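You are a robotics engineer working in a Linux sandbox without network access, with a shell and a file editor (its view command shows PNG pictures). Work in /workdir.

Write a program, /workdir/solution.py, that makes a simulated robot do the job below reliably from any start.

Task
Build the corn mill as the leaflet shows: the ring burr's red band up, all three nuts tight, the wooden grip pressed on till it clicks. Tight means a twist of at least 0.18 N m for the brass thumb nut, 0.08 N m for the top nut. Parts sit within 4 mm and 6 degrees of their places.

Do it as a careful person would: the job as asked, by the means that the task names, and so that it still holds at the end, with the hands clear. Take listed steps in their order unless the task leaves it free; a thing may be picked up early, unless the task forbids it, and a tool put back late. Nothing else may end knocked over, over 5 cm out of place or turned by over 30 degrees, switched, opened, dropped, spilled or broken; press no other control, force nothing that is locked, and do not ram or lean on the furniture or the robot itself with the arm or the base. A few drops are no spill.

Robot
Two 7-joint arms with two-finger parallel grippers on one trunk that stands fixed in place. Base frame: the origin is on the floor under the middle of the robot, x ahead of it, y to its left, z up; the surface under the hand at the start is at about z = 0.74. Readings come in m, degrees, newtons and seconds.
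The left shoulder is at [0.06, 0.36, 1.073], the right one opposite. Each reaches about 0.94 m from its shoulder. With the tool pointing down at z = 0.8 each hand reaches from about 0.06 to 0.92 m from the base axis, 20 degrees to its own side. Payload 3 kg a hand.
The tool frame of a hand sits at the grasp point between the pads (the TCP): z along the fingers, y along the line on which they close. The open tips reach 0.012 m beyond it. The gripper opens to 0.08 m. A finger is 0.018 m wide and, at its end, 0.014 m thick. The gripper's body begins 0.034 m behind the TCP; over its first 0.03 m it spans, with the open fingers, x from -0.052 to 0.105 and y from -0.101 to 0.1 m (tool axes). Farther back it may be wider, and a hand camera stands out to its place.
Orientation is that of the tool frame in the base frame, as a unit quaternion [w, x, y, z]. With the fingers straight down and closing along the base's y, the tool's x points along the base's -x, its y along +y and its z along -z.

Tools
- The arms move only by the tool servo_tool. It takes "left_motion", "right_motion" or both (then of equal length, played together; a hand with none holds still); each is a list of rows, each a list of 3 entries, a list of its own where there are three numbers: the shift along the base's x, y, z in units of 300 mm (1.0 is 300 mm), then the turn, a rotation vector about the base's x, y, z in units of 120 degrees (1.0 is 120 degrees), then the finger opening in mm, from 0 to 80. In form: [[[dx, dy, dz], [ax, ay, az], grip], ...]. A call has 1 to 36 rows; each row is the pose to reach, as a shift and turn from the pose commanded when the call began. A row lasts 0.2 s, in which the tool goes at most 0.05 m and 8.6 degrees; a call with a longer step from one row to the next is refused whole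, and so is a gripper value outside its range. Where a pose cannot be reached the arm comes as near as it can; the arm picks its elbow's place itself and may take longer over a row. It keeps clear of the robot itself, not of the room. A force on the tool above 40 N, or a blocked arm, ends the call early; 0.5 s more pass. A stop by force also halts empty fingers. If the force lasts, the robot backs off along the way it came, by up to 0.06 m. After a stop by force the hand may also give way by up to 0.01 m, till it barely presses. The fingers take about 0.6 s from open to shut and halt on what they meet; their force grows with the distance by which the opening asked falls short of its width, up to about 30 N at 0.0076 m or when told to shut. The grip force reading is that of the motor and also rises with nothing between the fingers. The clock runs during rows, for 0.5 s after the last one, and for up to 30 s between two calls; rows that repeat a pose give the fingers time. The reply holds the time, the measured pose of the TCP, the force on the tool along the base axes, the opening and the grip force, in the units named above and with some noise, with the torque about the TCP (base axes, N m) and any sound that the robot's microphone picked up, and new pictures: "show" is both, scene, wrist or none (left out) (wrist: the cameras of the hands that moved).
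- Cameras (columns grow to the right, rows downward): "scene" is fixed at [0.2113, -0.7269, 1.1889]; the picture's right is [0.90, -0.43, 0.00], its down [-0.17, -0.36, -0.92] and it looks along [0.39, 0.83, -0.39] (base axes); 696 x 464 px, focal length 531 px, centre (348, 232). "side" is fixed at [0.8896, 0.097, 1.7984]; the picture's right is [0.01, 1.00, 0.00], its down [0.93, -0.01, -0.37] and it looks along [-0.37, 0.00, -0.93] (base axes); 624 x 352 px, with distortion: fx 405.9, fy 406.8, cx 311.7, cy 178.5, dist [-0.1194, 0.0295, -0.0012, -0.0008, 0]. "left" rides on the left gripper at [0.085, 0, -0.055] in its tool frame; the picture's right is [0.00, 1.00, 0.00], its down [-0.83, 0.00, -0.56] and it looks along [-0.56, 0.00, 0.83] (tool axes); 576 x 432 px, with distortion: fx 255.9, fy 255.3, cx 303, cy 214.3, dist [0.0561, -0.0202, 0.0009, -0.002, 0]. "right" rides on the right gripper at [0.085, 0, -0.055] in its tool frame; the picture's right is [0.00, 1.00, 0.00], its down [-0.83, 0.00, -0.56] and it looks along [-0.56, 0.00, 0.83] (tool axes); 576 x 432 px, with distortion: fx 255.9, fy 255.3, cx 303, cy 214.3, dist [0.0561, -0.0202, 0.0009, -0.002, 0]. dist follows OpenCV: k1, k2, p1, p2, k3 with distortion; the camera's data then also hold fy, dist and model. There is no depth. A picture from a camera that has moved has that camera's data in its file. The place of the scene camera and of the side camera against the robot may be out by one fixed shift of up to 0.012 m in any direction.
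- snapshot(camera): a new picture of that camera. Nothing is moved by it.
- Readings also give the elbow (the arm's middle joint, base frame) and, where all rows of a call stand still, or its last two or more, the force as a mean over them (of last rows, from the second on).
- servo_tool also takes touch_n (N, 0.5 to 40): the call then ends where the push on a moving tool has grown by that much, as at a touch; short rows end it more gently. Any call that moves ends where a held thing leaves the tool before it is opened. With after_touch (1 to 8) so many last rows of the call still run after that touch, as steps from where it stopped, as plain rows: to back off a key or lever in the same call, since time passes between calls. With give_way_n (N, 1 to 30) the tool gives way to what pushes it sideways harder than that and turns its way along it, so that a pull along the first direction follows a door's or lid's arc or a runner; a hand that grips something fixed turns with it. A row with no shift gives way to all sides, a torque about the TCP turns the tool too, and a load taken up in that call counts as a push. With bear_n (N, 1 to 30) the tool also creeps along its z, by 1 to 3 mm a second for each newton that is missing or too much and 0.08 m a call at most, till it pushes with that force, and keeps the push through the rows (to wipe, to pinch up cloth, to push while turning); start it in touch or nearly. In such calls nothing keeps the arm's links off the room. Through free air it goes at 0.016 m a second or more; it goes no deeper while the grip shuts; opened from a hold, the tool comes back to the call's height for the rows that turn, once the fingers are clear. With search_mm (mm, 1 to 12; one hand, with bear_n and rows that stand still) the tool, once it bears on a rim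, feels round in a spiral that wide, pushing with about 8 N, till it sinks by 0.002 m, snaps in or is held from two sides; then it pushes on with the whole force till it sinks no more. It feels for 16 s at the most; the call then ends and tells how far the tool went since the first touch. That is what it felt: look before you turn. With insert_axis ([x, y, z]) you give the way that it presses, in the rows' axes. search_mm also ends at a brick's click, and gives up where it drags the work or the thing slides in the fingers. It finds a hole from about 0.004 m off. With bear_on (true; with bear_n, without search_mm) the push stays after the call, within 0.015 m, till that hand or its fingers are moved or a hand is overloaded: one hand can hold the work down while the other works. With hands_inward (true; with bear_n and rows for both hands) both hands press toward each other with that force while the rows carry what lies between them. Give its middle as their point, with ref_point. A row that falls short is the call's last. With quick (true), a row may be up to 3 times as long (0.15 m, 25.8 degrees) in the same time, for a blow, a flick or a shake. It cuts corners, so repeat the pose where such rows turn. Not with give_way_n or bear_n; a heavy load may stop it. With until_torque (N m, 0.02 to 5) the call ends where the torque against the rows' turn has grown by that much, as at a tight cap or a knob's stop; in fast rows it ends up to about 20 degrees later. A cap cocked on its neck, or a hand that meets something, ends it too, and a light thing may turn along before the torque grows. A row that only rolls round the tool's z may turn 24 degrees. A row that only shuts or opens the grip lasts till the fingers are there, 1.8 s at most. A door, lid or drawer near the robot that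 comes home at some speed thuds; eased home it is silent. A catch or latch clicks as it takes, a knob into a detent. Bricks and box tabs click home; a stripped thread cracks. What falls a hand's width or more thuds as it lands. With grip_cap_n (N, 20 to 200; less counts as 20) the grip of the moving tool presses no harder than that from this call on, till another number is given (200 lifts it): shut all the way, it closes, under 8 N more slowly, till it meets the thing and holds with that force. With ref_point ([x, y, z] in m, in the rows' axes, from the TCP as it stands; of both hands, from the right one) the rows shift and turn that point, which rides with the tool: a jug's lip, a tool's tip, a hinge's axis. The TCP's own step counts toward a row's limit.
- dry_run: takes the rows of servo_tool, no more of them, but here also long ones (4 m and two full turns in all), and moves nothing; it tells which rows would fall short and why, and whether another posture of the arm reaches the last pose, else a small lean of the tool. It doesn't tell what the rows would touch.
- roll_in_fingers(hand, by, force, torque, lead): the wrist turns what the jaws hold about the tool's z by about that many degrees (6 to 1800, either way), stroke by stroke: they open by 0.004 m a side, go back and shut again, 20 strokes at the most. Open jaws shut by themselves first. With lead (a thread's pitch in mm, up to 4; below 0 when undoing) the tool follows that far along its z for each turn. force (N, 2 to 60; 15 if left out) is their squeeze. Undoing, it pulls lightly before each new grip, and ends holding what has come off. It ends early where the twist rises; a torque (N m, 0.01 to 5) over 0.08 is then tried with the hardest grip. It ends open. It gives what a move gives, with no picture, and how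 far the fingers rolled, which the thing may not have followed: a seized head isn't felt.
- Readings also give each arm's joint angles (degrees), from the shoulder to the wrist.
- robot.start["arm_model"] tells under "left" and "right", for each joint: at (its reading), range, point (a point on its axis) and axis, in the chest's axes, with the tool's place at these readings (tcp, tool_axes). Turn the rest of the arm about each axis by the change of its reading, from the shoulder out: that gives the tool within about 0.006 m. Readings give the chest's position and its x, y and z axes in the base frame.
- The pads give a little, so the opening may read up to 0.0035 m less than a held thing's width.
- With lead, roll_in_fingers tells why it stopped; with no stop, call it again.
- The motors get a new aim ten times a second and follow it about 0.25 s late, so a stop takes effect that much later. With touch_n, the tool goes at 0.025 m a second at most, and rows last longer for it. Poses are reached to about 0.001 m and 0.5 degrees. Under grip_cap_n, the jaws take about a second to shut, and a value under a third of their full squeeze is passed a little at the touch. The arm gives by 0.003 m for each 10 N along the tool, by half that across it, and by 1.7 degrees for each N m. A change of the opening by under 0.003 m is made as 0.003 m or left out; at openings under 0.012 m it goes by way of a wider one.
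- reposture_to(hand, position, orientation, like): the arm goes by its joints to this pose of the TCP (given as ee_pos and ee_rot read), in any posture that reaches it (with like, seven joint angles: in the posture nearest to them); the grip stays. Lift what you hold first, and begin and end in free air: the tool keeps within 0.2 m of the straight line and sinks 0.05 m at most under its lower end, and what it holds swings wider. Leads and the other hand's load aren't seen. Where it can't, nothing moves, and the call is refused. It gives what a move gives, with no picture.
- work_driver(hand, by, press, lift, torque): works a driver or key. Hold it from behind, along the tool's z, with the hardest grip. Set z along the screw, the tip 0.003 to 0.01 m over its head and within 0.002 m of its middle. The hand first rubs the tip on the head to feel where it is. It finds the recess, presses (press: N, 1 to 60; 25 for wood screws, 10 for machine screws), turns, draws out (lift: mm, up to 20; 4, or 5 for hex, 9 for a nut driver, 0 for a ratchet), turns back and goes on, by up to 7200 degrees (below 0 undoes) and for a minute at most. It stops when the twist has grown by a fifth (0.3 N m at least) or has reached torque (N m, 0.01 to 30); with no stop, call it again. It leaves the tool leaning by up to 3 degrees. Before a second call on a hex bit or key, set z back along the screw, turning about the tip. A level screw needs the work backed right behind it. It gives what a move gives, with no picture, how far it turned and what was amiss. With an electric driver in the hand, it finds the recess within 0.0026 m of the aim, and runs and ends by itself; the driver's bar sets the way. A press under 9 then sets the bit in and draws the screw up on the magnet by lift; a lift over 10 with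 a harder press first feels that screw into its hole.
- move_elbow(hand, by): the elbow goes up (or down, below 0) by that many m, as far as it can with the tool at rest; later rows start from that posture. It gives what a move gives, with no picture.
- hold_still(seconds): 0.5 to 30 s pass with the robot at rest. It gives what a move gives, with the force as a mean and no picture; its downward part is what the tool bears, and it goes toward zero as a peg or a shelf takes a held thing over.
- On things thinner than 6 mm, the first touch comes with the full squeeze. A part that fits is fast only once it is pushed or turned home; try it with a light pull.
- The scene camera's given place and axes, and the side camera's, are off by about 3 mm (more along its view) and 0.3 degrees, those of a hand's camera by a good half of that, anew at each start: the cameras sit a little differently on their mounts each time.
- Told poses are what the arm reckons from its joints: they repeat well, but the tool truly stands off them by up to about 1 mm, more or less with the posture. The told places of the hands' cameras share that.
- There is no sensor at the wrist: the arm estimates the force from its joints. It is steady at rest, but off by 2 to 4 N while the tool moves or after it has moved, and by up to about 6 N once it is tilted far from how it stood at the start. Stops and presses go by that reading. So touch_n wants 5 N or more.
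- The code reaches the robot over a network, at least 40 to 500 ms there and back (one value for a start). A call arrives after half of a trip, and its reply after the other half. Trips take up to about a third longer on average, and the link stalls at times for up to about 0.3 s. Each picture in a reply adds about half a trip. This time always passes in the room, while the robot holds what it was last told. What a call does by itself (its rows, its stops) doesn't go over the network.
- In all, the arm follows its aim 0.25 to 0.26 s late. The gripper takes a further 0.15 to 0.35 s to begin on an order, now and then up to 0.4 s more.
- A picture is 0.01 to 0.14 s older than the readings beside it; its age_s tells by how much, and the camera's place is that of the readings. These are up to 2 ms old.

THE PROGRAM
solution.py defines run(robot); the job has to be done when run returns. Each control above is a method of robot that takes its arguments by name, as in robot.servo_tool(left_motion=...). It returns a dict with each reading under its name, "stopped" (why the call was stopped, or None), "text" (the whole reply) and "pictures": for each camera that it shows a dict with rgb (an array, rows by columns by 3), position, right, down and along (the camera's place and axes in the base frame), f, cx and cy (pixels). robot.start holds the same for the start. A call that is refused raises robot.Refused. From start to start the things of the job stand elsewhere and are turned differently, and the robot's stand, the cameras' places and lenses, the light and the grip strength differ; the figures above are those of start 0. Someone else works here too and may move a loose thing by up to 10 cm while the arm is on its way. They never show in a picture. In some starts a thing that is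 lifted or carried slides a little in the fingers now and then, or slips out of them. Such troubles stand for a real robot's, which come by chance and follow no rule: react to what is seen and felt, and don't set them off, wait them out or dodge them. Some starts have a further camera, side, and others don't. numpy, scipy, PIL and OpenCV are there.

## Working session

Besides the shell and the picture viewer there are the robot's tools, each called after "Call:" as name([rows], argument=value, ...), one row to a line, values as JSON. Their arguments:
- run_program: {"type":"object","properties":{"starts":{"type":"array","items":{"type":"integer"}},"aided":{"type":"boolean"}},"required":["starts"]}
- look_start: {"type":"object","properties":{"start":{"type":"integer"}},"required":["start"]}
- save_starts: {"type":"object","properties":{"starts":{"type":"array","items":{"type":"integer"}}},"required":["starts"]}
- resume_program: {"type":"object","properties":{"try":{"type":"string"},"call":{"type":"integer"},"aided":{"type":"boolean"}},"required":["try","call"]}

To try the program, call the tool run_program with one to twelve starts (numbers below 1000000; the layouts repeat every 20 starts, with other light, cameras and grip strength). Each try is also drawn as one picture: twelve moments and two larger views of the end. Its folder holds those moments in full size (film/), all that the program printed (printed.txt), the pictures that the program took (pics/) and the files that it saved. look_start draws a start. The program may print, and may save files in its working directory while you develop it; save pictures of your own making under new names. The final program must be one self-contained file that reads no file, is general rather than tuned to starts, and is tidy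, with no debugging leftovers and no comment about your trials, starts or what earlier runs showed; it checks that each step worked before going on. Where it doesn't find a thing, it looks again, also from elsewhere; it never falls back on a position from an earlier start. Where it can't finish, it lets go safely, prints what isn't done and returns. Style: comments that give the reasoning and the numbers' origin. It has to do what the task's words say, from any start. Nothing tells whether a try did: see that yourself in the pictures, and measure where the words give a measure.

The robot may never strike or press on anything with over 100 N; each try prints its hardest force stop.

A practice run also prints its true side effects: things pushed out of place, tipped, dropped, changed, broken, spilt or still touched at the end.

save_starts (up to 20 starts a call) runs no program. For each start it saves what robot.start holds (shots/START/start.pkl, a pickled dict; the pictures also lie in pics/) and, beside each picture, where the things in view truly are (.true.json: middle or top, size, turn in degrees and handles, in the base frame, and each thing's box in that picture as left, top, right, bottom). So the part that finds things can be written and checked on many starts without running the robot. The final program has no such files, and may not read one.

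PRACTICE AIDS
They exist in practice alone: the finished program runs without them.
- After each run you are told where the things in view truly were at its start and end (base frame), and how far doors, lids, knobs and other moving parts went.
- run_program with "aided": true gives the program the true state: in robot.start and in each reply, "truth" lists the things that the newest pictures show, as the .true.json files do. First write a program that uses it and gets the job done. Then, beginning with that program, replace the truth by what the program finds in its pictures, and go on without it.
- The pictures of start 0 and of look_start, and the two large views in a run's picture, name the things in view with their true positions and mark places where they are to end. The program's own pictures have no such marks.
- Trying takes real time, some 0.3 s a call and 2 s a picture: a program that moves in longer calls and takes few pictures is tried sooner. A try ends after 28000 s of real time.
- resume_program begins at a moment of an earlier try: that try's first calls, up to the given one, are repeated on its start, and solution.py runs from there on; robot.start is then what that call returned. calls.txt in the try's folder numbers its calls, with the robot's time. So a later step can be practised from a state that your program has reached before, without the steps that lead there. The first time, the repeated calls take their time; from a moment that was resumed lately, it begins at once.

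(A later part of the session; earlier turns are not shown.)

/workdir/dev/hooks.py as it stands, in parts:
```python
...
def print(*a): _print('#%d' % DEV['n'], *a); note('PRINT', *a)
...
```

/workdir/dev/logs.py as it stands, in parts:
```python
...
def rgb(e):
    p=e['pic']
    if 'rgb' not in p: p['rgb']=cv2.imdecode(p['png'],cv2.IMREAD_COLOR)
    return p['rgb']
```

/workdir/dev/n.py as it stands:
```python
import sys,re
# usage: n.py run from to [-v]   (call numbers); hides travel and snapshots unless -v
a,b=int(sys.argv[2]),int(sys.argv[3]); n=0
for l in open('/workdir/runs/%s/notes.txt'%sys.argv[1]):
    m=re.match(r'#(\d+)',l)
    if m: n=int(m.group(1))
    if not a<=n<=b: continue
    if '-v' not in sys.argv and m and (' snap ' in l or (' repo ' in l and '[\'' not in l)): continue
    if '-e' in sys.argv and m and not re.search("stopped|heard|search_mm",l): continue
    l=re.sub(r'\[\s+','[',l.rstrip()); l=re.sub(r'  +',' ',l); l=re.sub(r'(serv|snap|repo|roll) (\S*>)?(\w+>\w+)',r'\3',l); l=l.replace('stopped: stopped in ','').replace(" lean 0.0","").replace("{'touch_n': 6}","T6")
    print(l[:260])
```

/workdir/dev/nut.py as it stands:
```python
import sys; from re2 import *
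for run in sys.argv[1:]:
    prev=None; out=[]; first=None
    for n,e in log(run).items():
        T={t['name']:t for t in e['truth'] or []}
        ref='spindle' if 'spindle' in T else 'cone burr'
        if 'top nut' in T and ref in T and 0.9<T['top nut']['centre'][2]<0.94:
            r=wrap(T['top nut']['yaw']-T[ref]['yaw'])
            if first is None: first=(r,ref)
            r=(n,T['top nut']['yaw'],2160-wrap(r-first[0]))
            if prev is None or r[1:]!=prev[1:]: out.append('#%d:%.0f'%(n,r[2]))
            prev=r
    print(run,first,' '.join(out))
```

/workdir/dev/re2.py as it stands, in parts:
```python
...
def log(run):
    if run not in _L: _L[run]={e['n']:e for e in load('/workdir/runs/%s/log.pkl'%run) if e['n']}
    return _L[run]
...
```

```bash
cd /workdir; python dev/n.py 023_start307 70 108 -v | cut -c1-260
```

```text
#70 t138 serv push_drawer l p[0.5 -96.4 38.0] yaw -90 lean 15 F[-1.6 1.9 -0.3] w29.6
#71 t139 serv push_drawer l p[-0.8 -110.5 90.0] yaw -90 lean 15 F[-2.1 1.2 1.0] w29.6
#73 t140 push_drawer>look l p[-0.8 -110.4 89.8] yaw -90 lean 15 F[-2.2 1.1 1.2] w29.6 ['taken']
 measure_mill mill body [494.1 93.1 740.2] yaw 1.3 ERR[0.5 -0.4 0.2] dyaw 0.3 sup (1.1s)
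 measure_rise drawer [0.3 -58.3 14.0] yaw 0.0 lean 0.1 ERR[0.2 -0.2 0.2] dyaw 0.3 sup 0.56/125 (0.1s)
==== STEP 3 put the peg block back at call 73 cpu 53
==== STEP 4 fit the spindle at call 73 cpu 53
 PLAN spindle left hold 0 cost 0.1
#74 t145 surround>set_grip l p[-1.1 -110.3 90.2] yaw -90 lean 15 F[-1.9 0.8 0.4] w21.6
#75 t146 travel>reposture l p[-0.9 -109.6 140.6] yaw -90 lean 15 F[0.2 0.2 0.0] w21.6 q[34 25 10 112 -18 55 -33]
#76 t149 travel>reposture l p[-28.2 126.0 181.1] yaw -38 lean 0 F[-1.0 -0.5 0.8] w21.6 q[19 -6 0 151 0 35 -17]
#78 t150 surround>look l p[-28.3 126.0 181.2] yaw -38 lean 0 F[-1.0 -0.4 0.8] w21.6 ['taken']
 confirm peg block [-29.5 126.0 -0.2] yaw 82.8 ERR[0.7 -0.6 0.0] dyaw 0.1 sup 0.74/135 (0.2s)
 measure_pin spindle [-29.6 126.1 5.8] yaw -37.2 lean 0.2 ERR[0.5 -0.4 -0.0] dyaw 0.1 trueyaw -96.0 sup 0.60/128 (0.0s)
#79 t153 surround>advance l p[-30.4 127.1 148.3] yaw -37 lean 0 F[-1.7 0.8 0.4] w21.6 T6
#81 t154 surround>look l p[-30.4 127.1 148.4] yaw -37 lean 0 F[-1.7 0.8 0.4] w21.6 ['taken']
 confirm peg block [-29.5 126.1 -0.2] yaw 82.8 ERR[0.7 -0.6 0.0] dyaw 0.1 sup 0.77/150 (0.5s)
 measure_pin spindle [-29.5 126.1 5.8] yaw -37.2 lean 0.3 ERR[0.4 -0.3 -0.0] dyaw 0.1 trueyaw -96.0 sup 0.53/167 (0.0s)
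#82 t157 surround>advance l p[-29.8 126.6 125.0] yaw -37 lean 1 F[-0.3 1.9 0.0] w21.6 T6
#83 t158 pinch>surround l p[-29.9 126.6 120.5] yaw -37 lean 1 F[0.9 0.9 1.1] w21.6
#84 t160 pinch>set_grip l p[-30.0 126.6 120.4] yaw -37 lean 1 F[0.7 1.5 0.7] w7.7
#85 t161 fetch>take l p[-30.5 126.7 180.7] yaw -37 lean 0 F[-2.0 0.8 -0.8] w7.7
#86 t163 travel>reposture l p[-9.7 65.2 243.8] yaw -49 lean 0 F[-0.3 0.7 -0.4] w7.5 q[22 -7 4 140 0 46 -22]
#87 t164 travel>reposture l p[-0.3 -0.3 205.0] yaw -60 lean 0 F[-0.5 2.1 1.6] w7.5 q[25 4 7 134 -1 42 -26]
#89 t165 aim>look l p[-0.1 -0.1 205.0] yaw -60 lean 0 F[-0.2 2.3 1.1] w7.5 ['taken']
 measure_mill mill body [494.3 92.8 740.4] yaw 1.4 ERR[0.7 -0.7 0.4] dyaw 0.4 sup (0.9s)
 measure_load spindle [0.3 0.5 90.0] yaw -59.9 lean 0.4 ERR[0.2 -0.9 0.4] dyaw 0.5 trueyaw -119.0 sup 0.62/178 0.62/178 (0.1s)
#90 t168 stack>thread l p[-0.1 0.1 184.1] yaw -60 lean 0 F[-0.5 1.6 0.3] w7.5 {'touch_n': 8}
#91 t169 stack>thread l p[-0.0 0.1 183.9] yaw -60 lean 0 F[-0.5 1.6 0.3] w7.5
#92 t171 lower>advance l p[0.1 -0.1 164.0] yaw -60 lean 0 F[-1.1 0.7 2.1] w7.5 T6
#93 t172 stack>set_grip l p[0.2 -0.1 163.9] yaw -60 lean 0 F[-0.7 1.1 3.1] w15.5
#94 t173 stack>retreat l p[0.4 -0.1 213.8] yaw -60 lean 0 F[-0.1 2.4 -0.5] w15.5
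#96 t174 check_seat>look l p[0.4 -0.1 213.8] yaw -60 lean 0 F[-0.3 2.4 -0.1] w15.5 ['taken']
 measure_mill mill body [494.4 93.1 740.3] yaw 1.4 ERR[0.8 -0.4 0.3] dyaw 0.4 sup (0.9s)
 measure_pin spindle [0.1 0.0 50.0] yaw -0.0 lean 1.4 ERR[-1.0 -1.1 -48.7]!! dyaw 0.4 trueyaw -119.0 sup 0.34/105 (0.1s)
 measure_rise spindle [0.4 0.2 64.0] yaw -0.0 lean 1.3 ERR[-0.7 -1.0 -34.7]!! dyaw 0.4 trueyaw -119.0 sup 0.36/105 0.38/114 0.40/125 0.37/150 (0.3s)
#97 t178 travel>reposture l p[0.8 0.7 384.0] yaw -60 lean 0 F[0.0 0.6 3.0] w15.5 q[24 -8 7 120 1 68 -28]
#98 t180 travel>reposture l p[-6.2 3.4 162.8] yaw -46 lean 10 F[-2.1 2.0 0.4] w15.5 q[24 12 8 129 -5 49 -9]
#99 t182 view>set_grip l p[-6.2 3.6 162.0] yaw -46 lean 10 F[-3.0 2.2 0.0] w80.1
#101 t183 view>look l p[-6.2 3.6 162.0] yaw -46 lean 10 F[-3.0 2.2 -0.1] w80.1 ['taken']
 measure_mill mill body [494.7 92.9 740.1] yaw 1.3 ERR[1.0 -0.7 0.1] dyaw 0.3 sup (0.9s)
 measure_pin spindle [0.1 0.0 50.0] yaw -0.0 lean 1.4 ERR[-272.7 -123.1 56.1]!! dyaw 14.3 truetilt 92 trueyaw -13.0 sup 0.05/140 (0.0s)
 measure_rise spindle [-1.4 -1.3 49.0] yaw -0.0 lean 1.3 ERR[-274.1 -124.5 55.0]!! dyaw 14.3 truetilt 92 trueyaw -13.0 sup 0.10/148 0.05/144 0.05/121 0.07/122 (0.2s)
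#102 t187 travel>reposture l p[-6.9 -1.8 162.3] yaw -1 lean 10 F[-2.8 0.5 1.6] w80.1 q[25 11 6 130 5 47 27]
#103 t188 view>set_grip l p[-6.9 -1.7 162.3] yaw -2 lean 10 F[-2.6 0.1 1.5] w80.1
#105 t189 view>look l p[-6.9 -1.7 162.3] yaw -2 lean 10 F[-2.6 0.1 1.5] w80.1 ['taken']
 measure_mill mill body [494.4 93.0 740.3] yaw 1.3 ERR[0.7 -0.5 0.3] dyaw 0.3 sup (0.7s)
 measure_pin spindle [0.1 0.0 50.0] yaw -0.0 lean 1.4 ERR[-273.0 -122.9 56.3]!! dyaw 14.3 truetilt 92 trueyaw -13.0 sup 0.22/148 (0.0s)
 measure_rise spindle [0.0 -0.9 47.1] yaw -0.0 lean 1.4 ERR[-273.0 -123.9 53.3]!! dyaw 14.3 truetilt 92 trueyaw -13.0 sup 0.23/149 0.21/139 0.18/121 0.23/148 (0.2s)
PRINT Trouble: the spindle hangs over its seat.
#106 t192 serv recover l p[-6.2 -2.2 215.3] yaw -2 lean 10 F[-3.1 3.1 0.3] w80.1 {'touch_n': 15}
 PLAN spindle right hold 0 cost 0.3
#107 t196 surround>set_grip r p[-212.8 -788.1 409.9] yaw -46 lean 0 F[0.3 -0.7 1.8] w21.9
#108 t198 travel>reposture l p[-7.0 -1.5 265.1] yaw -2 lean 10 F[-2.9 1.0 1.1] w80.1 q[25 2 6 125 6 62 28]
```

```bash
cd /workdir/dev; cat > /tmp/a.py <<'E'
from re2 import *
L=log('023_start307')
ims=[]
for n in (81,89,96,101):
    e=L[n]; ims.append(rgb(e) if False else None); rgb(e); ims[-1]=e['pic']['rgb']
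    print(n,[t for t in e['truth'] if t['name']=='spindle'])
im=np.vstack([np.hstack(ims[:2]),np.hstack(ims[2:])])
cv2.imwrite('/workdir/v/a.png',im[...,::-1])
E
python /tmp/a.py; cat logs.py mont.py; sed -n 85,100p ../runs/023_start307/calls.txt | cut -c1-300
```

```text
import pickle,cv2,numpy as np
def load(path):
    out=[]
    with open(path,'rb') as f:
        while True:
            try: x=pickle.load(f)
            except EOFError: break
            out+= x if isinstance(x,list) else [x]
    return out
def rgb(e):
    p=e['pic']
    if 'rgb' not in p: p['rgb']=cv2.imdecode(p['png'],cv2.IMREAD_COLOR)
    return p['rgb']
import pickle,sys,cv2,numpy as np
def mont(ims,cols,fn,labels=None):
    h=max(i.shape[0] for i in ims); w=max(i.shape[1] for i in ims)
    out=np.zeros((h*((len(ims)+cols-1)//cols),w*cols,3),np.uint8)
    for k,i in enumerate(ims):
        i=i.copy()
        if labels: cv2.putText(i,str(labels[k]),(3,14),0,0.5,(255,255,0),1)
        out[h*(k//cols):h*(k//cols)+i.shape[0],w*(k%cols):w*(k%cols)+i.shape[1]]=i
    cv2.imwrite(fn,out[...,::-1])
def crop(rgb,cx,cy,r,z,rot=False,gain=1):
    M=np.array([[z,0,-z*(cx-r)+ (z-1)/2],[0,z,-z*(cy-r)+(z-1)/2]],float)
    o=cv2.warpAffine(rgb,M,(int(2*r*z),int(2*r*z)),flags=cv2.INTER_CUBIC)
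    o=np.clip(o*float(gain),0,255).astype(np.uint8)
    return cv2.rotate(o,cv2.ROTATE_180) if rot else o
85 161.2 s servo_tool
86 162.6 s reposture_to
87 163.7 s reposture_to
88 164.8 s hold_still
89 164.9 s snapshot
90 167.8 s servo_tool
91 168.6 s servo_tool
92 170.6 s servo_tool
93 172.0 s servo_tool
94 173.4 s servo_tool
95 174.5 s hold_still
96 174.6 s snapshot
97 178.5 s reposture_to
98 179.9 s reposture_to
99 181.5 s servo_tool
100 182.6 s hold_stillTraceback (most recent call last):
  File "/tmp/a.py", line 1, in <module>
    from re2 import *
ModuleNotFoundError: No module named 're2'
```

```bash
cd /workdir/dev; export PYTHONPATH=/workdir/dev; python /tmp/a.py
```

```text
Traceback (most recent call last):
  File "/tmp/a.py", line 1, in <module>
    from re2 import *
  File "/workdir/dev/re2.py", line 3, in <module>
    from lib import *
  File "/workdir/dev/lib.py", line 5, in <module>
    exec(compile(open(_f).read(),_f,'exec'),_m.__dict__)
    ~~~~^^^^^^^^^^^^^^^^^^^^^^^^^^^^^^^^^^^^^^^^^^^^^^^^
  File "/workdir/src/a_geometry.py", line 10, in <module>
    import cv2
ModuleNotFoundError: No module named 'cv2'
```

```bash
cd /workdir/dev; echo $PYTHONPATH; cp /tmp/a.py t_a.py; python t_a.py
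```

```text
81 [{'name': 'spindle', 'centre': [0.461, 0.219, 0.818], 'size': [0.016, 0.016, 0.143], 'yaw': -96.0, 'tilt': 0, 'foot_top_z': [0.746, 0.889]}]
89 [{'name': 'spindle', 'centre': [0.494, 0.094, 0.902], 'size': [0.016, 0.016, 0.143], 'yaw': -119.0, 'tilt': 1, 'foot_top_z': [0.83, 0.974]}]
96 [{'name': 'spindle', 'centre': [0.497, 0.095, 0.911], 'size': [0.016, 0.016, 0.143], 'yaw': -119.0, 'tilt': 1, 'foot_top_z': [0.839, 0.983]}]
101 [{'name': 'spindle', 'centre': [0.766, 0.223, 0.746], 'size': [0.016, 0.016, 0.143], 'yaw': -13.0, 'tilt': 92, 'foot_top_z': [0.734, 0.757]}]
```

View /workdir/v/a.png

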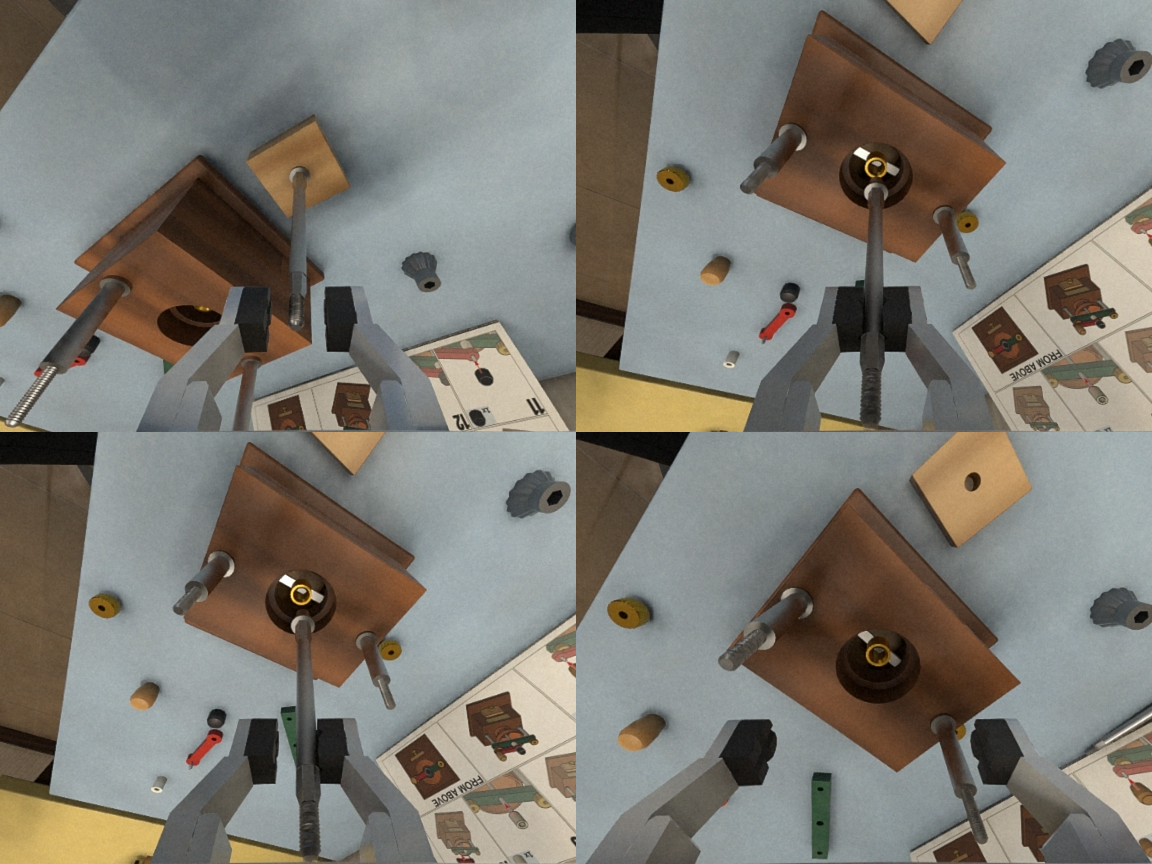

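```bash
cd /workdir; python dev/n.py 023_start313 60 80 -v | cut -c1-230; echo; python dev/n.py 023_start314 140 176  | cut -c1-230
```

```text
#61 t127 surround>look l p[-229.1 65.8 181.6] yaw 85 lean 0 F[-0.3 0.1 -1.3] w22.3 ['taken']
 confirm peg block [-229.0 66.1 0.0] yaw 174.8 ERR[-1.4 0.1 0.0] dyaw 0.3 sup 0.84/112 (0.3s)
 measure_pin spindle [-229.1 66.1 6.0] yaw 84.8 lean 0.2 ERR[-1.3 -0.2 -0.0] dyaw 0.3 trueyaw -113.0 sup 0.63/128 (0.0s)
 confirm ring burr [-342.4 89.7 0.0] yaw 107.5 ERR[-1.6 0.6 0.0] sup 0.65/233 (0.1s)
 confirm cone burr [-154.7 108.1 0.0] yaw 107.5 ERR[-0.8 0.0 0.0] sup 0.67/93 (0.1s)
#62 t130 surround>advance l p[-229.4 66.4 148.4] yaw 85 lean 0 F[-0.3 0.1 0.7] w22.3 T6
#64 t131 surround>look l p[-229.5 66.4 148.7] yaw 85 lean 0 F[-0.3 0.1 0.5] w22.3 ['taken']
 confirm peg block [-229.2 66.0 0.0] yaw 174.6 ERR[-1.6 -0.0 0.0] dyaw 0.2 sup 0.84/128 (0.3s)
 measure_pin spindle [-229.2 66.0 6.0] yaw 84.6 lean 0.1 ERR[-1.5 0.1 -0.0] dyaw 0.2 trueyaw -113.0 sup 0.63/168 (0.1s)
 confirm ring burr [-342.6 89.7 0.0] yaw 107.5 ERR[-1.8 0.6 0.0] sup 0.64/256 (0.1s)
 confirm cone burr [-154.9 108.0 0.0] yaw 107.5 ERR[-1.0 -0.0 0.0] sup 0.63/108 (0.1s)
#65 t134 surround>advance l p[-228.8 66.2 124.6] yaw 85 lean 0 F[-1.1 0.3 -1.1] w22.3 T6
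#66 t135 pinch>surround l p[-229.1 65.2 120.9] yaw 84 lean 0 F[-1.1 0.4 -0.5] w22.3
#67 t136 pinch>set_grip l p[-229.1 65.2 120.9] yaw 84 lean 0 F[-1.3 0.3 -0.6] w7.3
#68 t138 fetch>take l p[-229.0 65.1 180.6] yaw 84 lean 0 F[-0.2 -0.5 -1.2] w6.3
#69 t139 travel>reposture l p[-110.5 43.1 242.6] yaw 72 lean 0 F[0.1 -0.3 -1.4] w6.3 q[22 22 7 102 -3 56 -4]
#70 t141 travel>reposture l p[0.1 -0.0 205.1] yaw 60 lean 0 F[-1.0 1.1 -1.4] w6.3 q[33 23 7 107 -3 51 -6]
#72 t142 aim>look l p[-0.1 -0.1 204.9] yaw 60 lean 0 F[-0.6 1.1 -1.2] w6.3 ['taken']
 measure_mill mill body [551.6 -41.6 739.9] yaw -107.5 ERR[-1.6 0.7 -0.1] dyaw 0.5 sup (0.9s)
 measure_load spindle [-2.7 -2.5 86.5] yaw 60.4 lean 1.5 ERR[-1.5 -1.3 14.4]!! dyaw -0.2 truetilt 2 trueyaw -137.0 sup 0.32/177 (0.1s)
#73 t145 stack>thread l p[1.0 0.3 187.6] yaw 60 lean 1 F[-0.9 -0.4 -0.5] w6.2 {'touch_n': 8}
#74 t146 stack>thread l p[0.9 1.3 187.6] yaw 59 lean 2 F[-0.3 -0.3 0.1] w6.2
#75 t147 lower>advance l p[0.8 0.8 182.4] yaw 59 lean 2 F[-0.4 1.6 0.0] w6.2 T6 ['stopped in row 5 (left hand): TOUCH']
#76 t148 lower>advance l p[1.2 1.2 183.5] yaw 60 lean 1 F[-0.5 1.7 -0.9] w6.2
#77 t149 lower>advance l p[1.0 0.9 182.6] yaw 60 lean 1 F[-1.0 1.2 0.6] w6.2 T6 ['stopped in row 3 (left hand): TOUCH']
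#78 t167 thread>lower l p[1.0 1.3 181.8] yaw 60 lean 1 F[-1.3 -0.6 6.3] w6.2 {'bear_n': 9, 'search_mm': 4} ['the left tool went since the first touch: [0.0007, -0.0005, -0.0006]']
#79 t168 unload>nudge l p[0.8 1.1 181.8] yaw 60 lean 1 F[-0.7 -0.0 4.1] w6.2
#80 t169 unload>nudge l p[1.0 1.2 181.8] yaw 60 lean 1 F[-0.8 -0.1 1.7] w6.2

 confirm hopper [-390.9 -176.3 0.0] yaw 89.8 ERR[0.1 0.2 0.0] sup 0.82/434 (0.3s)
#142 t285 surround>advance l p[-437.6 -176.5 82.2] yaw 90 lean 40 F[-0.6 2.4 2.5] w18.1 T6
 confirm hopper [-390.7 -176.3 0.0] yaw 89.8 ERR[0.4 0.2 0.0] sup 0.82/591 (0.4s)
#145 t289 surround>advance l p[-438.5 -176.2 57.6] yaw 90 lean 40 F[-0.7 4.0 1.2] w18.1 T6
#146 t290 pinch>surround l p[-437.3 -176.1 53.9] yaw 90 lean 40 F[-1.2 0.8 0.5] w18.1
#147 t292 pinch>set_grip l p[-437.4 -175.9 54.0] yaw 90 lean 40 F[-0.7 1.6 0.3] w3.0
#150 t295 fetch>take l p[-437.1 -176.7 113.7] yaw 90 lean 40 F[0.5 2.1 -1.4] w3.0
#151 t297 travel>reposture l p[-418.1 -102.9 160.1] yaw 80 lean 40 F[2.3 3.0 -1.2] w0.0 q[-8 -1 -2 148 -14 71 -10] ['stopped (left hand): the held thing left the tool; the commanded pose is now the measured one']
PRINT Trouble: the hopper slipped out of the fingers.
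#152 t300 serv recover l p[-420.4 -104.1 213.7] yaw 81 lean 40 F[-0.5 0.4 -1.0] w0.0 {'touch_n': 15}
#154 t304 view>set_grip l p[-373.3 -95.1 269.7] yaw 90 lean 30 F[1.4 3.1 -0.1] w80.0
 search hopper [-407.1 -134.6 0.0] yaw 89.8 ERR[-0.2 0.8 0.0]
 search took 0s
 PLAN hopper right hold 2 cost 4.7
#157 t312 surround>set_grip r p[732.5 -155.1 409.9] yaw 45 lean 0 F[2.7 0.5 -1.5] w17.5
 confirm hopper [-406.7 -135.0 0.0] yaw 44.8 ERR[0.2 0.5 0.0] sup 0.85/433 (0.3s)
#164 t326 surround>advance r p[-373.9 -168.8 82.0] yaw 45 lean 40 F[1.3 0.9 1.3] w17.5 T6
 confirm hopper [-406.8 -135.1 0.0] yaw 44.8 ERR[0.2 0.4 0.0] sup 0.83/572 (0.4s)
#167 t330 surround>advance r p[-373.8 -168.7 58.7] yaw 45 lean 40 F[0.1 2.3 1.5] w17.5 T6
#168 t332 pinch>surround r p[-373.6 -168.2 53.3] yaw 45 lean 40 F[0.5 2.5 2.2] w17.5
#169 t333 pinch>set_grip r p[-373.8 -168.3 53.7] yaw 45 lean 40 F[-0.8 0.5 2.7] w3.4
#172 t336 fetch>take r p[-373.4 -168.5 114.1] yaw 45 lean 40 F[0.6 0.4 -0.9] w0.0 ['stopped in row 4 (right hand): the held thing left the tool; the commanded pose is now the measured one']
PRINT Trouble: the hopper slipped out of the fingers.
#173 t341 serv recover r p[-373.0 -168.5 215.2] yaw 45 lean 40 F[0.8 0.5 -0.3] w0.0 {'touch_n': 15}
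```

```bash
cd /workdir; grep -c . runs/023*/notes.txt; grep -h "PRINT" runs/02[23]*/notes.txt | sort | uniq -c | sort -rn | head -30; grep -l "leant" runs/023*/notes.txt; cd dev; python nut.py 023_start308 023_start310 023_start311 023_start312 023_start314 023_start315 023_start317 023_start318 023_start319 2>&1 | cut -c1-220
```

```text
runs/023_start307/notes.txt:274
runs/023_start308/notes.txt:828
runs/023_start310/notes.txt:782
runs/023_start311/notes.txt:767
runs/023_start312/notes.txt:821
runs/023_start313/notes.txt:288
runs/023_start314/notes.txt:866
runs/023_start315/notes.txt:852
runs/023_start316/notes.txt:63
runs/023_start317/notes.txt:945
runs/023_start318/notes.txt:845
runs/023_start319/notes.txt:789
     16 PRINT Trouble: there is no place to put the crank down.
     15 PRINT The mill is built.
     11 PRINT Trouble: the fingers didn't get the spindle.
      6 PRINT Trouble: the left arm can't go there.
      5 PRINT Trouble: the hand met something on its way to the cone burr.
      4 PRINT Trouble: the right arm can't go there.
      3 PRINT Trouble: the spindle can't be put down there.
      2 PRINT Trouble: the hopper slipped out of the fingers.
      2 PRINT Trouble: the drawer isn't where it was.
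      2 PRINT Stopped, as the fingers didn't get the spindle. Not done: fit the spindle, fit the cone burr, fit the ring burr, fit the hopper, fit the bridge, put a thumb nut on, tighten that thumb nut, put a thumb nut on, tighten that thumb nut, fit the spacer, fit the crank, put the top nut on, tighten the top nut, point the crank along the bridge, put the grip on, press the grip home.
      1 PRINT Trouble: the spindle hangs over its seat.
      1 PRINT Trouble: the spindle doesn't go down.
      1 PRINT Trouble: the right arm was stopped: stopped in row 9 (right hand): the force on the tool passed its limit at 40 N (the readings are from after the stop); the commanded pose is now the measured one.
      1 PRINT Trouble: the right arm was stopped: stopped in row 3 (right hand): the force on the tool passed its limit at 40 N (the readings are from after the stop); the commanded pose is now the measured one.
      1 PRINT Trouble: the right arm was stopped: stopped in row 1 (right hand): the force on the tool passed its limit at 40 N (the readings are from after the stop); the commanded pose is now the measured one.
      1 PRINT Trouble: the left arm was stopped: stopped in row 1 (left hand): the force on the tool passed its limit at 40 N (the readings are from after the stop); the commanded pose is now the measured one.
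      1 PRINT Trouble: the left arm was stopped on its way: stopped (left hand): the force on the tool passed its limit at 49 N (the readings are from after the stop); the commanded pose is now the measured one.
      1 PRINT Trouble: the bridge slipped out of the fingers.
      1 PRINT Trouble: the bridge met something over the mill.
      1 PRINT Trouble: the bridge doesn't go down.
      1 PRINT Stopped, as there is no place to put the crank down. Not done: put the drawer in, push the drawer home, put the peg block back, fit the spindle, fit the cone burr, fit the ring burr, fit the hopper, fit the bridge, put a thumb nut on, tighten that thumb nut, put a thumb nut on, tighten that thumb nut, fit the spacer, fit the crank, put the top nut on, tighten the top nut, point the crank along the bridge, put the grip on, press the grip home.
023_start308 (-87.0, 'spindle') #426:2160 #460:2154 #483:2150 #494:2029 #505:2269 #516:2137 #527:2142 #552:2160 #579:2159 #604:2159 #628:2159 #637:2159 #646:2160 #675:2160 #693:2159
023_start310 (-141.0, 'spindle') #413:2160 #447:2155 #470:2150 #481:2028 #492:2267 #503:2135 #514:2141 #538:2154 #563:2160 #588:2160 #612:2160 #641:2159 #658:2160
023_start311 (34.0, 'spindle') #384:2160 #418:2155 #441:2148 #452:2026 #463:2263 #474:2135 #485:2140 #515:2159 #546:2159 #574:2160 #621:2159
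023_start312 (-136.0, 'spindle') #434:2160 #468:2154 #491:2147 #502:2025 #513:2262 #524:2133 #535:2141 #563:2160 #593:2160 #625:2160 #649:2161 #680:2160 #698:2160
023_start314 (-137.0, 'spindle') #450:2160 #484:2157 #507:2156 #518:2034 #529:2274 #540:2140 #551:2144 #581:2160 #612:2160 #638:2160 #662:2160 #675:2160 #684:2159 #713:2160 #731:2160
023_start315 (21.0, 'spindle') #439:2160 #473:2156 #496:2152 #507:2031 #518:2270 #529:2138 #540:2141 #569:2160 #598:2160 #624:2160 #648:2160 #661:2160 #670:2160 #701:2160 #719:2160
023_start317 (119.0, 'spindle') #514:2160 #548:2150 #571:2142 #582:2021 #593:2258 #604:2135 #615:2141 #642:2160 #673:2160 #697:2160 #721:2160 #734:2160 #743:2161 #771:2160 #789:2160
023_start318 (-128.0, 'spindle') #410:2160 #448:2156 #475:2152 #490:2031 #505:2269 #520:2135 #535:2140 #558:2160 #586:2160 #610:2159 #642:2160 #651:2160 #664:2159 #696:2160 #714:2160
023_start319 (-118.0, 'spindle') #406:2160 #440:2152 #463:2136 #474:2015 #485:2255 #496:2133 #507:2143 #538:2160 #567:2160 #590:2160 #614:2160 #643:2160 #661:2160
```

```bash
cd /workdir; grep -n "PRINT Trouble" runs/02[23]*/notes.txt | grep -v "start313\|start307\|start316" | cut -c1-150; python dev/n.py 023_start314 203 226  | cut -c1-230
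```

```text
runs/022_start300/notes.txt:219:PRINT Trouble: the bridge slipped out of the fingers.
runs/022_start300/notes.txt:651:PRINT Trouble: the right arm was stopped: stopped in row 9 (right hand): the force on the tool passed its limit at 40 
runs/022_start301/notes.txt:39:PRINT Trouble: the drawer isn't where it was.
runs/022_start302/notes.txt:533:PRINT Trouble: the left arm can't go there.
runs/022_start302/notes.txt:541:PRINT Trouble: the left arm can't go there.
runs/022_start302/notes.txt:548:PRINT Trouble: the left arm can't go there.
runs/022_start303/notes.txt:138:PRINT Trouble: the hand met something on its way to the cone burr.
runs/022_start303/notes.txt:149:PRINT Trouble: the hand met something on its way to the cone burr.
runs/022_start303/notes.txt:160:PRINT Trouble: the hand met something on its way to the cone burr.
runs/022_start303/notes.txt:176:PRINT Trouble: the hand met something on its way to the cone burr.
runs/022_start303/notes.txt:190:PRINT Trouble: the hand met something on its way to the cone burr.
runs/022_start306/notes.txt:221:PRINT Trouble: the right arm was stopped: stopped in row 1 (right hand): the force on the tool passed its limit at 40 
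runs/022_start306/notes.txt:238:PRINT Trouble: the left arm was stopped: stopped in row 1 (left hand): the force on the tool passed its limit at 40 N 
runs/022_start306/notes.txt:509:PRINT Trouble: the left arm can't go there.
runs/022_start306/notes.txt:517:PRINT Trouble: the left arm can't go there.
runs/022_start306/notes.txt:525:PRINT Trouble: the left arm can't go there.
runs/023_start314/notes.txt:190:PRINT Trouble: the hopper slipped out of the fingers.
runs/023_start314/notes.txt:213:PRINT Trouble: the hopper slipped out of the fingers.
runs/023_start314/notes.txt:268:PRINT Trouble: the right arm was stopped: stopped in row 3 (right hand): the force on the tool passed its limit at 40 
runs/023_start315/notes.txt:223:PRINT Trouble: the left arm was stopped on its way: stopped (left hand): the force on the tool passed its limit at 49 
runs/023_start317/notes.txt:48:PRINT Trouble: the drawer isn't where it was.
runs/023_start317/notes.txt:285:PRINT Trouble: the bridge doesn't go down.
runs/023_start317/notes.txt:320:PRINT Trouble: the bridge met something over the mill.
runs/023_start317/notes.txt:539:PRINT Trouble: the right arm can't go there.
runs/023_start317/notes.txt:547:PRINT Trouble: the right arm can't go there.
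runs/023_start317/notes.txt:555:PRINT Trouble: the right arm can't go there.
runs/023_start317/notes.txt:563:PRINT Trouble: the right arm can't go there.
#203 t400 lower>advance r p[-20.2 42.6 141.2] yaw 30 lean 40 F[-0.1 1.6 3.0] w3.6 T6
#204 t401 stack>set_grip r p[-20.4 42.4 140.0] yaw 30 lean 40 F[-0.2 0.1 1.1] w11.8
#205 t403 stack>retreat r p[-20.4 42.2 214.8] yaw 30 lean 40 F[-1.6 0.8 -2.0] w11.8
 measure_mill mill body [452.5 32.7 739.8] yaw -89.7 ERR[0.3 0.0 -0.2] dyaw 0.3 sup (0.5s)
 measure_pin spindle [-0.0 0.0 50.0] yaw 0.0 lean 0.6 ERR[-0.3 0.2 -0.2] dyaw 2.3 trueyaw -152.0 sup 0.39/59 (0.0s)
 measure_rise hopper [0.4 -0.0 87.1] yaw 0.0 lean 0.3 ERR[0.6 0.5 -0.1] sup 0.83/387 (0.1s)
==== STEP 8 fit the bridge at call 207 cpu 85
 PLAN bridge right hold 3 cost 0.1
#208 t411 surround>set_grip r p[-20.7 42.0 215.0] yaw 30 lean 40 F[-1.8 0.9 -2.1] w0.0
 confirm bridge [245.2 134.3 0.2] yaw 7.7 ERR[-0.3 0.3 0.0] dyaw 0.1 sup 0.80/323 (0.3s)
 confirm spacer [217.0 45.2 0.2] yaw 89.7 ERR[-0.9 0.0 0.0] sup 0.80/147 (0.0s)
#212 t418 surround>advance r p[244.6 134.8 49.2] yaw 98 lean 0 F[0.9 3.1 1.0] w0.0 T6
 confirm bridge [245.5 134.4 0.2] yaw 7.7 ERR[-0.0 0.4 0.0] dyaw 0.0 sup 0.77/397 (0.2s)
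 confirm spacer [217.2 45.3 0.2] yaw 89.7 ERR[-0.7 0.1 0.0] sup 0.75/167 (0.0s)
#215 t421 surround>advance r p[245.9 133.8 25.8] yaw 98 lean 0 F[0.0 1.5 0.9] w0.0 T6
#216 t423 pinch>surround r p[245.6 135.2 24.6] yaw 98 lean 0 F[1.0 0.2 6.1] w0.0
#217 t424 pinch>set_grip r p[245.6 135.2 24.6] yaw 98 lean 0 F[1.0 0.2 6.4] w0.0
#218 t425 set_aside>slide r p[249.4 136.2 24.4] yaw 98 lean 0 F[-1.3 2.3 0.1] w10.1 ['stops so far: 1, the hardest at 40 N', 'stopped in row 3 (right hand): the force on the tool passed its limit at 40 N (the readings are from aft
PRINT Trouble: the right arm was row 3 (right hand): the force on the tool passed its limit at 40 N (the readings are from after the stop); the commanded pose is now the measured one.
#219 t426 recover>set_grip r p[249.4 136.2 24.5] yaw 98 lean 0 F[-0.9 1.9 -1.0] w23.9 ['stops so far: 1, the hardest at 40 N']
#220 t436 serv recover r p[249.5 136.4 214.2] yaw 98 lean 0 F[-0.1 2.7 -1.6] w23.9 {'touch_n': 15} ['stops so far: 1, the hardest at 40 N']
 PLAN bridge right hold 3 cost 2.0
#221 t442 surround>set_grip r p[249.5 136.4 214.3] yaw 98 lean 0 F[-0.1 2.8 -1.4] w0.0 ['stops so far: 1, the hardest at 40 N']
#222 t444 travel>reposture r p[244.7 134.3 81.4] yaw 98 lean 0 F[0.2 1.5 0.3] w0.0 q[11 24 4 127 -4 28 10] ['stops so far: 1, the hardest at 40 N']
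 confirm bridge [248.3 137.5 0.2] yaw 7.7 ERR[-0.2 0.5 0.0] dyaw 0.1 sup 0.81/321 (0.2s)
 confirm spacer [217.2 45.2 0.2] yaw 89.7 ERR[-0.7 0.0 0.0] sup 0.80/149 (0.0s)
#225 t448 surround>advance r p[248.6 137.6 49.5] yaw 98 lean 0 F[-0.8 0.8 -0.3] w0.0 T6 ['stops so far: 1, the hardest at 40 N']
```

```bash
cd /workdir; python dev/n.py 023_start315 160 190 -v | grep -v "confirm\|look" | cut -c1-250
```

```text
#161 t292 fetch>take l p[-197.5 119.4 87.2] yaw 137 lean 45 F[2.0 -4.0 -0.2] w53.3
#162 t294 travel>reposture l p[-0.3 -0.1 296.1] yaw 90 lean 45 F[1.4 -2.5 -1.7] w53.3 q[21 34 4 74 15 112 23]
#163 t295 travel>reposture l p[0.6 -0.4 246.3] yaw 90 lean 45 F[2.5 -1.9 -1.9] w53.3 q[22 36 4 78 14 107 22]
 measure_mill mill body [551.3 68.2 740.1] yaw -92.5 ERR[-0.4 -0.2 0.1] dyaw 0.5 sup (0.5s)
 measure_load ring burr [0.3 0.5 218.8] yaw 90.2 lean 0.7 ERR[-0.0 0.7 0.9] sup 0.77/487 0.77/490 (0.1s)
#166 t299 stack>thread l p[0.1 -0.5 224.2] yaw 90 lean 45 F[1.2 -2.9 -1.8] w53.3 {'touch_n': 8}
#167 t300 stack>thread l p[0.0 -0.5 224.3] yaw 90 lean 45 F[1.2 -2.9 -1.9] w53.3
#168 t307 lower>advance l p[0.1 0.2 118.3] yaw 90 lean 45 F[1.8 -1.5 -1.4] w53.3 T6
#169 t309 lower>advance l p[-0.5 -0.3 103.8] yaw 90 lean 45 F[1.0 -2.6 -3.2] w53.3 T6
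#170 t310 stack>set_grip l p[-0.4 -0.3 104.0] yaw 90 lean 45 F[0.7 -2.3 -1.0] w61.6
#171 t312 stack>retreat l p[-0.6 0.5 215.0] yaw 90 lean 45 F[2.4 -2.3 0.3] w61.6
 measure_mill mill body [551.3 68.0 740.0] yaw -92.5 ERR[-0.2 -0.2 0.0] dyaw 0.5 sup (0.6s)
 measure_pin spindle [0.0 -0.0 50.0] yaw 0.0 lean 0.6 ERR[0.1 -0.5 0.0] dyaw 2.5 trueyaw -95.0 sup 0.55/42 (0.1s)
 measure_rise ring burr [-0.4 0.0 64.7] yaw 0.0 lean 0.4 ERR[0.5 0.3 -2.3] sup 0.81/190 (0.1s)
==== STEP 7 fit the hopper at call 173 cpu 80
 PLAN hopper left hold 2 cost 3.7
#174 t320 surround>set_grip l p[-0.7 0.4 214.8] yaw 90 lean 45 F[2.4 -2.3 0.5] w17.3
#175 t321 travel>reposture l p[-47.5 14.5 205.4] yaw 91 lean 44 F[1.9 -3.3 0.5] w17.3 q[18 37 3 83 13 101 17] ['stops so far: 1, the hardest at 49 N', 'stopped (left hand): the force on the tool passed its limit at 49 N (the readings are from after t
PRINT Trouble: the left arm was stopped on its way: stopped (left hand): the force on the tool passed its limit at 49 N (the readings are from after the stop); the commanded pose is now the measured one.
#176 t323 serv recover l p[-46.8 13.9 215.3] yaw 91 lean 44 F[-0.4 -3.8 -0.6] w17.3 {'touch_n': 15} ['stops so far: 1, the hardest at 49 N']
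 PLAN hopper right hold 0 cost 5.1
#177 t327 surround>set_grip r p[778.2 -217.6 409.3] yaw 47 lean 0 F[1.4 -0.1 0.4] w18.4 ['stops so far: 1, the hardest at 49 N']
#178 t330 travel>reposture l p[-416.4 -17.7 339.6] yaw 115 lean 21 F[0.6 -2.6 -0.4] w17.3 q[-16 5 -1 108 6 87 4] ['stops so far: 1, the hardest at 49 N']
#179 t332 travel>reposture l p[-619.9 -278.5 410.0] yaw 137 lean 0 F[1.9 -2.5 0.9] w17.3 q[-52 -26 -2 133 -1 72 -9] ['stops so far: 1, the hardest at 49 N']
#180 t334 travel>reposture r p[472.4 236.8 430.7] yaw 167 lean 18 F[1.1 0.3 1.3] w18.4 q[7 18 -12 86 -2 60 -77] ['stops so far: 1, the hardest at 49 N']
#181 t337 travel>reposture r p[92.5 269.0 283.9] yaw -125 lean 29 F[0.9 -0.2 0.4] w18.4 q[35 42 -15 74 -5 39 -109] ['stops so far: 1, the hardest at 49 N']
#182 t339 travel>reposture r p[-263.6 26.0 114.2] yaw -58 lean 40 F[1.5 -0.4 -0.1] w18.4 q[66 66 -20 62 -7 18 -140] ['stops so far: 1, the hardest at 49 N']
#185 t343 surround>advance r p[-263.3 26.1 81.7] yaw -57 lean 40 F[2.3 0.2 0.6] w18.4 T6 ['stops so far: 1, the hardest at 49 N']
#188 t346 surround>advance r p[-263.1 26.4 58.5] yaw -57 lean 40 F[2.3 0.9 0.4] w18.4 T6 ['stops so far: 1, the hardest at 49 N']
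#189 t347 pinch>surround r p[-262.2 26.5 53.2] yaw -58 lean 40 F[2.5 0.8 0.6] w18.4 ['stops so far: 1, the hardest at 49 N']
#190 t348 pinch>set_grip r p[-262.8 26.4 53.7] yaw -58 lean 40 F[1.9 1.4 0.6] w3.2 ['stops so far: 1, the hardest at 49 N']
```

```bash
cd /workdir; python dev/n.py 023_start317 208 300  | grep -v "confirm" | cut -c1-200 | sed "s/\['stops so far[^]]*\]//"
```

```text
 measure_mill mill body [549.0 23.1 740.1] yaw -92.3 ERR[1.1 1.5 0.1] dyaw -0.3 sup (0.4s)
 measure_load bridge [-3.5 -0.9 217.2] yaw -179.9 lean 0.6 ERR[-1.7 1.1 0.4] dyaw -0.2 sup 0.62/288 0.62/290 (0.1s)
 measure_pin spindle [-0.0 -0.0 50.0] yaw -0.0 lean 0.2 ERR[0.7 0.8 0.1] dyaw 1.7 trueyaw -154.0 sup 0.00/0 (0.0s)
#211 t415 thread>aim r p[-1.4 -25.4 232.0] yaw 180 lean 0 F[2.9 0.8 0.3] w22.0 T6
 measure_pin spindle [0.0 -0.0 50.0] yaw -0.0 lean 0.1 ERR[0.8 0.9 0.1] dyaw 1.7 trueyaw -154.0 sup 0.34/41 (0.2s)
#214 t418 stack>thread r p[1.9 -0.5 211.1] yaw 180 lean 0 F[2.5 -0.7 -0.6] w22.0 {'touch_n': 8}
#215 t420 stack>thread r p[1.9 -0.4 211.7] yaw 180 lean 0 F[1.7 1.2 -1.7] w22.0
#216 t422 lower>advance r p[1.9 -0.1 185.2] yaw 180 lean 0 F[2.2 -0.8 0.0] w22.0 T6
#217 t423 stack>thread r p[1.6 0.9 183.6] yaw 180 lean 0 F[3.0 -0.8 6.7] w22.0 {'touch_n': 8}
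#218 t424 stack>thread r p[0.8 1.1 183.6] yaw 179 lean 1 F[2.4 0.1 11.4] w22.0
#219 t425 lower>advance r p[2.0 1.0 183.5] yaw 180 lean 1 F[1.4 -0.9 2.0] w22.0 T6 ['stopped in row 3 (right hand): TOUCH']
#220 t426 lower>advance r p[2.7 0.2 184.3] yaw 180 lean 1 F[1.6 -1.0 -0.9] w22.0
#221 t428 lower>advance r p[2.1 0.7 183.8] yaw 180 lean 1 F[2.0 -0.7 -0.9] w22.0 T6 ['stopped in row 3 (right hand): TOUCH']
#222 t445 thread>lower r p[2.7 1.2 183.6] yaw 180 lean 1 F[2.3 -1.3 6.9] w22.0 {'bear_n': 9, 'search_mm': 4} ['the right tool went since the first touch: [0.0008, -0.0009, 0.0]']
#223 t446 lower>advance r p[2.3 1.0 183.7] yaw 180 lean 1 F[0.8 -2.3 0.5] w22.0 T6 ['stopped in row 3 (right hand): TOUCH']
#224 t447 lower>advance r p[3.5 0.7 184.2] yaw 180 lean 0 F[0.4 -1.3 -1.7] w22.0
#225 t448 lower>advance r p[3.0 1.1 183.7] yaw 180 lean 0 F[0.4 -1.9 0.9] w22.0 T6 ['stopped in row 3 (right hand): TOUCH']
#226 t466 thread>lower r p[3.0 2.0 183.7] yaw 180 lean 1 F[1.3 -0.3 7.3] w22.0 {'bear_n': 9, 'search_mm': 4} ['the right tool went since the first touch: [0.001, -0.0003, -0.0001]']
#227 t467 lower>advance r p[3.9 2.0 183.9] yaw 180 lean 1 F[2.3 -0.0 2.5] w22.0 T6 ['stopped in row 3 (right hand): TOUCH']
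#228 t468 lower>advance r p[4.4 1.1 184.4] yaw 180 lean 1 F[2.2 -0.7 -0.9] w22.0
#229 t470 lower>advance r p[3.8 1.6 183.7] yaw 180 lean 1 F[2.1 -1.8 0.4] w22.0 T6 ['stopped in row 3 (right hand): TOUCH']
PRINT Trouble: the bridge doesn't go down.
#230 t472 serv recover r p[4.2 1.1 229.2] yaw 180 lean 1 F[2.0 -0.8 -1.9] w22.0 {'touch_n': 15}
#233 t481 lower>advance r p[343.9 22.9 14.4] yaw 122 lean 0 F[2.0 -2.3 1.6] w22.0 T6 ['stopped in row 21 (right hand): TOUCH']
#234 t483 let_go>set_grip r p[344.0 22.9 14.4] yaw 122 lean 0 F[2.6 -1.0 -0.2] w29.9
#235 t484 recover>put_down r p[343.9 22.8 74.2] yaw 122 lean 0 F[1.5 -0.4 -1.2] w29.9
 PLAN bridge right hold 1 cost 5.3
#238 t489 surround>set_grip r p[344.0 22.8 74.2] yaw 122 lean 0 F[1.5 -0.5 -1.0] w35.6
#242 t494 surround>advance r p[327.5 51.1 41.8] yaw 122 lean 0 F[1.1 -0.9 0.4] w35.6 T6
#245 t497 surround>advance r p[326.8 50.2 18.2] yaw 122 lean 0 F[-1.0 -0.9 0.9] w35.6 T6
#246 t499 pinch>surround r p[325.9 50.8 13.6] yaw 122 lean 0 F[1.8 -0.8 0.5] w35.6
#247 t500 pinch>set_grip r p[325.9 50.7 13.6] yaw 122 lean 0 F[1.9 -1.2 0.4] w21.6
#250 t504 fetch>take r p[326.6 50.9 73.3] yaw 122 lean 0 F[2.7 -0.3 -1.1] w21.6
 measure_mill mill body [548.8 22.9 740.3] yaw -92.2 ERR[1.3 1.4 0.3] dyaw -0.2 sup (0.4s)
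 measure_load bridge [0.2 0.3 218.4] yaw -180.0 lean 0.8 ERR[-0.8 1.1 0.7] dyaw -0.2 sup 0.77/246 0.77/241 (0.1s)
 measure_pin spindle [0.0 -0.0 50.0] yaw -0.0 lean 0.1 ERR[-0.0 0.8 0.3] dyaw 0.8 trueyaw -153.0 sup 0.00/0 (0.0s)
#255 t512 thread>aim r p[-32.0 25.3 232.1] yaw 180 lean 0 F[1.6 -2.1 -1.3] w21.6 T6
 measure_pin spindle [0.0 -0.0 50.0] yaw -0.0 lean 0.5 ERR[0.7 0.8 0.3] dyaw 0.8 trueyaw -153.0 sup 0.47/46 (0.1s)
#258 t516 stack>thread r p[-30.4 0.1 210.2] yaw -180 lean 1 F[1.9 -0.5 -0.8] w21.6 {'touch_n': 8}
#259 t517 stack>thread r p[-31.4 0.4 211.0] yaw 180 lean 1 F[1.6 -0.0 -1.7] w21.6
#260 t519 lower>advance r p[-31.3 -0.8 185.0] yaw 180 lean 1 F[2.0 0.4 -0.9] w21.6 T6
#261 t521 stack>thread r p[-32.1 0.8 183.1] yaw 180 lean 0 F[1.0 -1.2 -0.1] w21.6 {'touch_n': 8} ['stopped in row 2 (right hand): TOUCH']
PRINT Trouble: the bridge met something over the mill.
#262 t523 serv recover r p[-31.4 -0.3 227.5] yaw 180 lean 0 F[1.0 -0.3 -1.1] w21.6 {'touch_n': 15}
#265 t532 lower>advance r p[325.0 51.1 13.2] yaw 122 lean 1 F[0.9 -0.9 0.5] w21.6 T6
#266 t533 let_go>set_grip r p[325.1 51.1 12.3] yaw 122 lean 1 F[0.8 -2.0 -0.1] w29.5
#267 t535 recover>put_down r p[324.8 51.5 71.8] yaw 122 lean 1 F[1.2 -0.6 1.0] w29.5
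 PLAN bridge right hold 2 cost 6.5
#270 t539 surround>set_grip r p[324.8 51.6 71.8] yaw 122 lean 1 F[0.9 -0.6 1.4] w35.6
#274 t545 surround>advance r p[359.8 -3.5 41.9] yaw 122 lean 0 F[0.6 -0.9 0.7] w35.6 T6
#277 t548 surround>advance r p[358.8 -3.5 17.7] yaw 122 lean 0 F[0.1 -0.5 0.7] w35.6 T6
#278 t550 pinch>surround r p[359.2 -4.1 14.4] yaw 122 lean 0 F[1.1 0.3 0.1] w35.6
#279 t551 pinch>set_grip r p[359.7 -3.7 14.5] yaw 122 lean 0 F[1.0 0.2 0.1] w21.6
#282 t554 fetch>take r p[360.1 -3.6 74.6] yaw 122 lean 0 F[1.2 -0.2 -0.5] w21.6
 measure_mill mill body [548.9 23.1 740.1] yaw -92.4 ERR[1.1 1.5 0.1] dyaw -0.4 sup (0.4s)
 measure_load bridge [1.3 -0.7 217.4] yaw -179.5 lean 0.2 ERR[0.1 1.2 0.5] dyaw 0.2 sup 0.70/201 0.69/212 (0.1s)
 measure_pin spindle [0.0 -0.0 50.0] yaw -0.0 lean 0.5 ERR[1.5 0.9 0.1] dyaw 0.6 trueyaw -153.0 sup 0.00/0 (0.0s)
#287 t562 thread>aim r p[33.2 -24.7 231.9] yaw -180 lean 0 F[1.0 -0.6 -0.2] w21.6 T6
 measure_pin spindle [0.0 -0.0 50.0] yaw 0.0 lean 0.5 ERR[1.5 1.0 0.1] dyaw 0.6 trueyaw -153.0 sup 0.41/19 (0.1s)
#290 t565 stack>thread r p[33.8 -0.0 212.1] yaw 180 lean 1 F[1.9 -1.5 -2.1] w21.6 {'touch_n': 8}
#291 t566 stack>thread r p[33.7 -0.1 211.8] yaw 180 lean 1 F[1.8 -1.5 -1.9] w21.6
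#292 t569 lower>advance r p[33.9 -0.0 185.1] yaw 179 lean 1 F[2.4 -1.4 -0.5] w21.6 T6
#293 t570 stack>thread r p[31.3 0.6 183.5] yaw 180 lean 1 F[1.7 -1.3 6.2] w21.6 {'touch_n': 8}
#294 t571 stack>thread r p[31.4 0.7 182.8] yaw 180 lean 1 F[2.2 -1.1 7.6] w21.6
#295 t572 lower>advance r p[32.9 -0.7 175.5] yaw 179 lean 0 F[1.2 -2.0 -0.9] w21.6 T6 ['stopped in row 3 (right hand): TOUCH']
#296 t573 lower>advance r p[32.7 -0.8 177.2] yaw 179 lean 0 F[0.6 -2.4 -1.8] w21.6
#297 t575 lower>advance r p[32.1 0.1 163.7] yaw 180 lean 0 F[2.8 -0.8 -1.8] w21.6 T6
#298 t576 stack>set_grip r p[32.1 0.0 163.8] yaw 180 lean 0 F[2.8 -0.3 -0.8] w29.5
#299 t578 stack>retreat r p[32.7 -0.3 214.7] yaw 180 lean 0 F[0.9 -0.6 -1.6] w29.5
```

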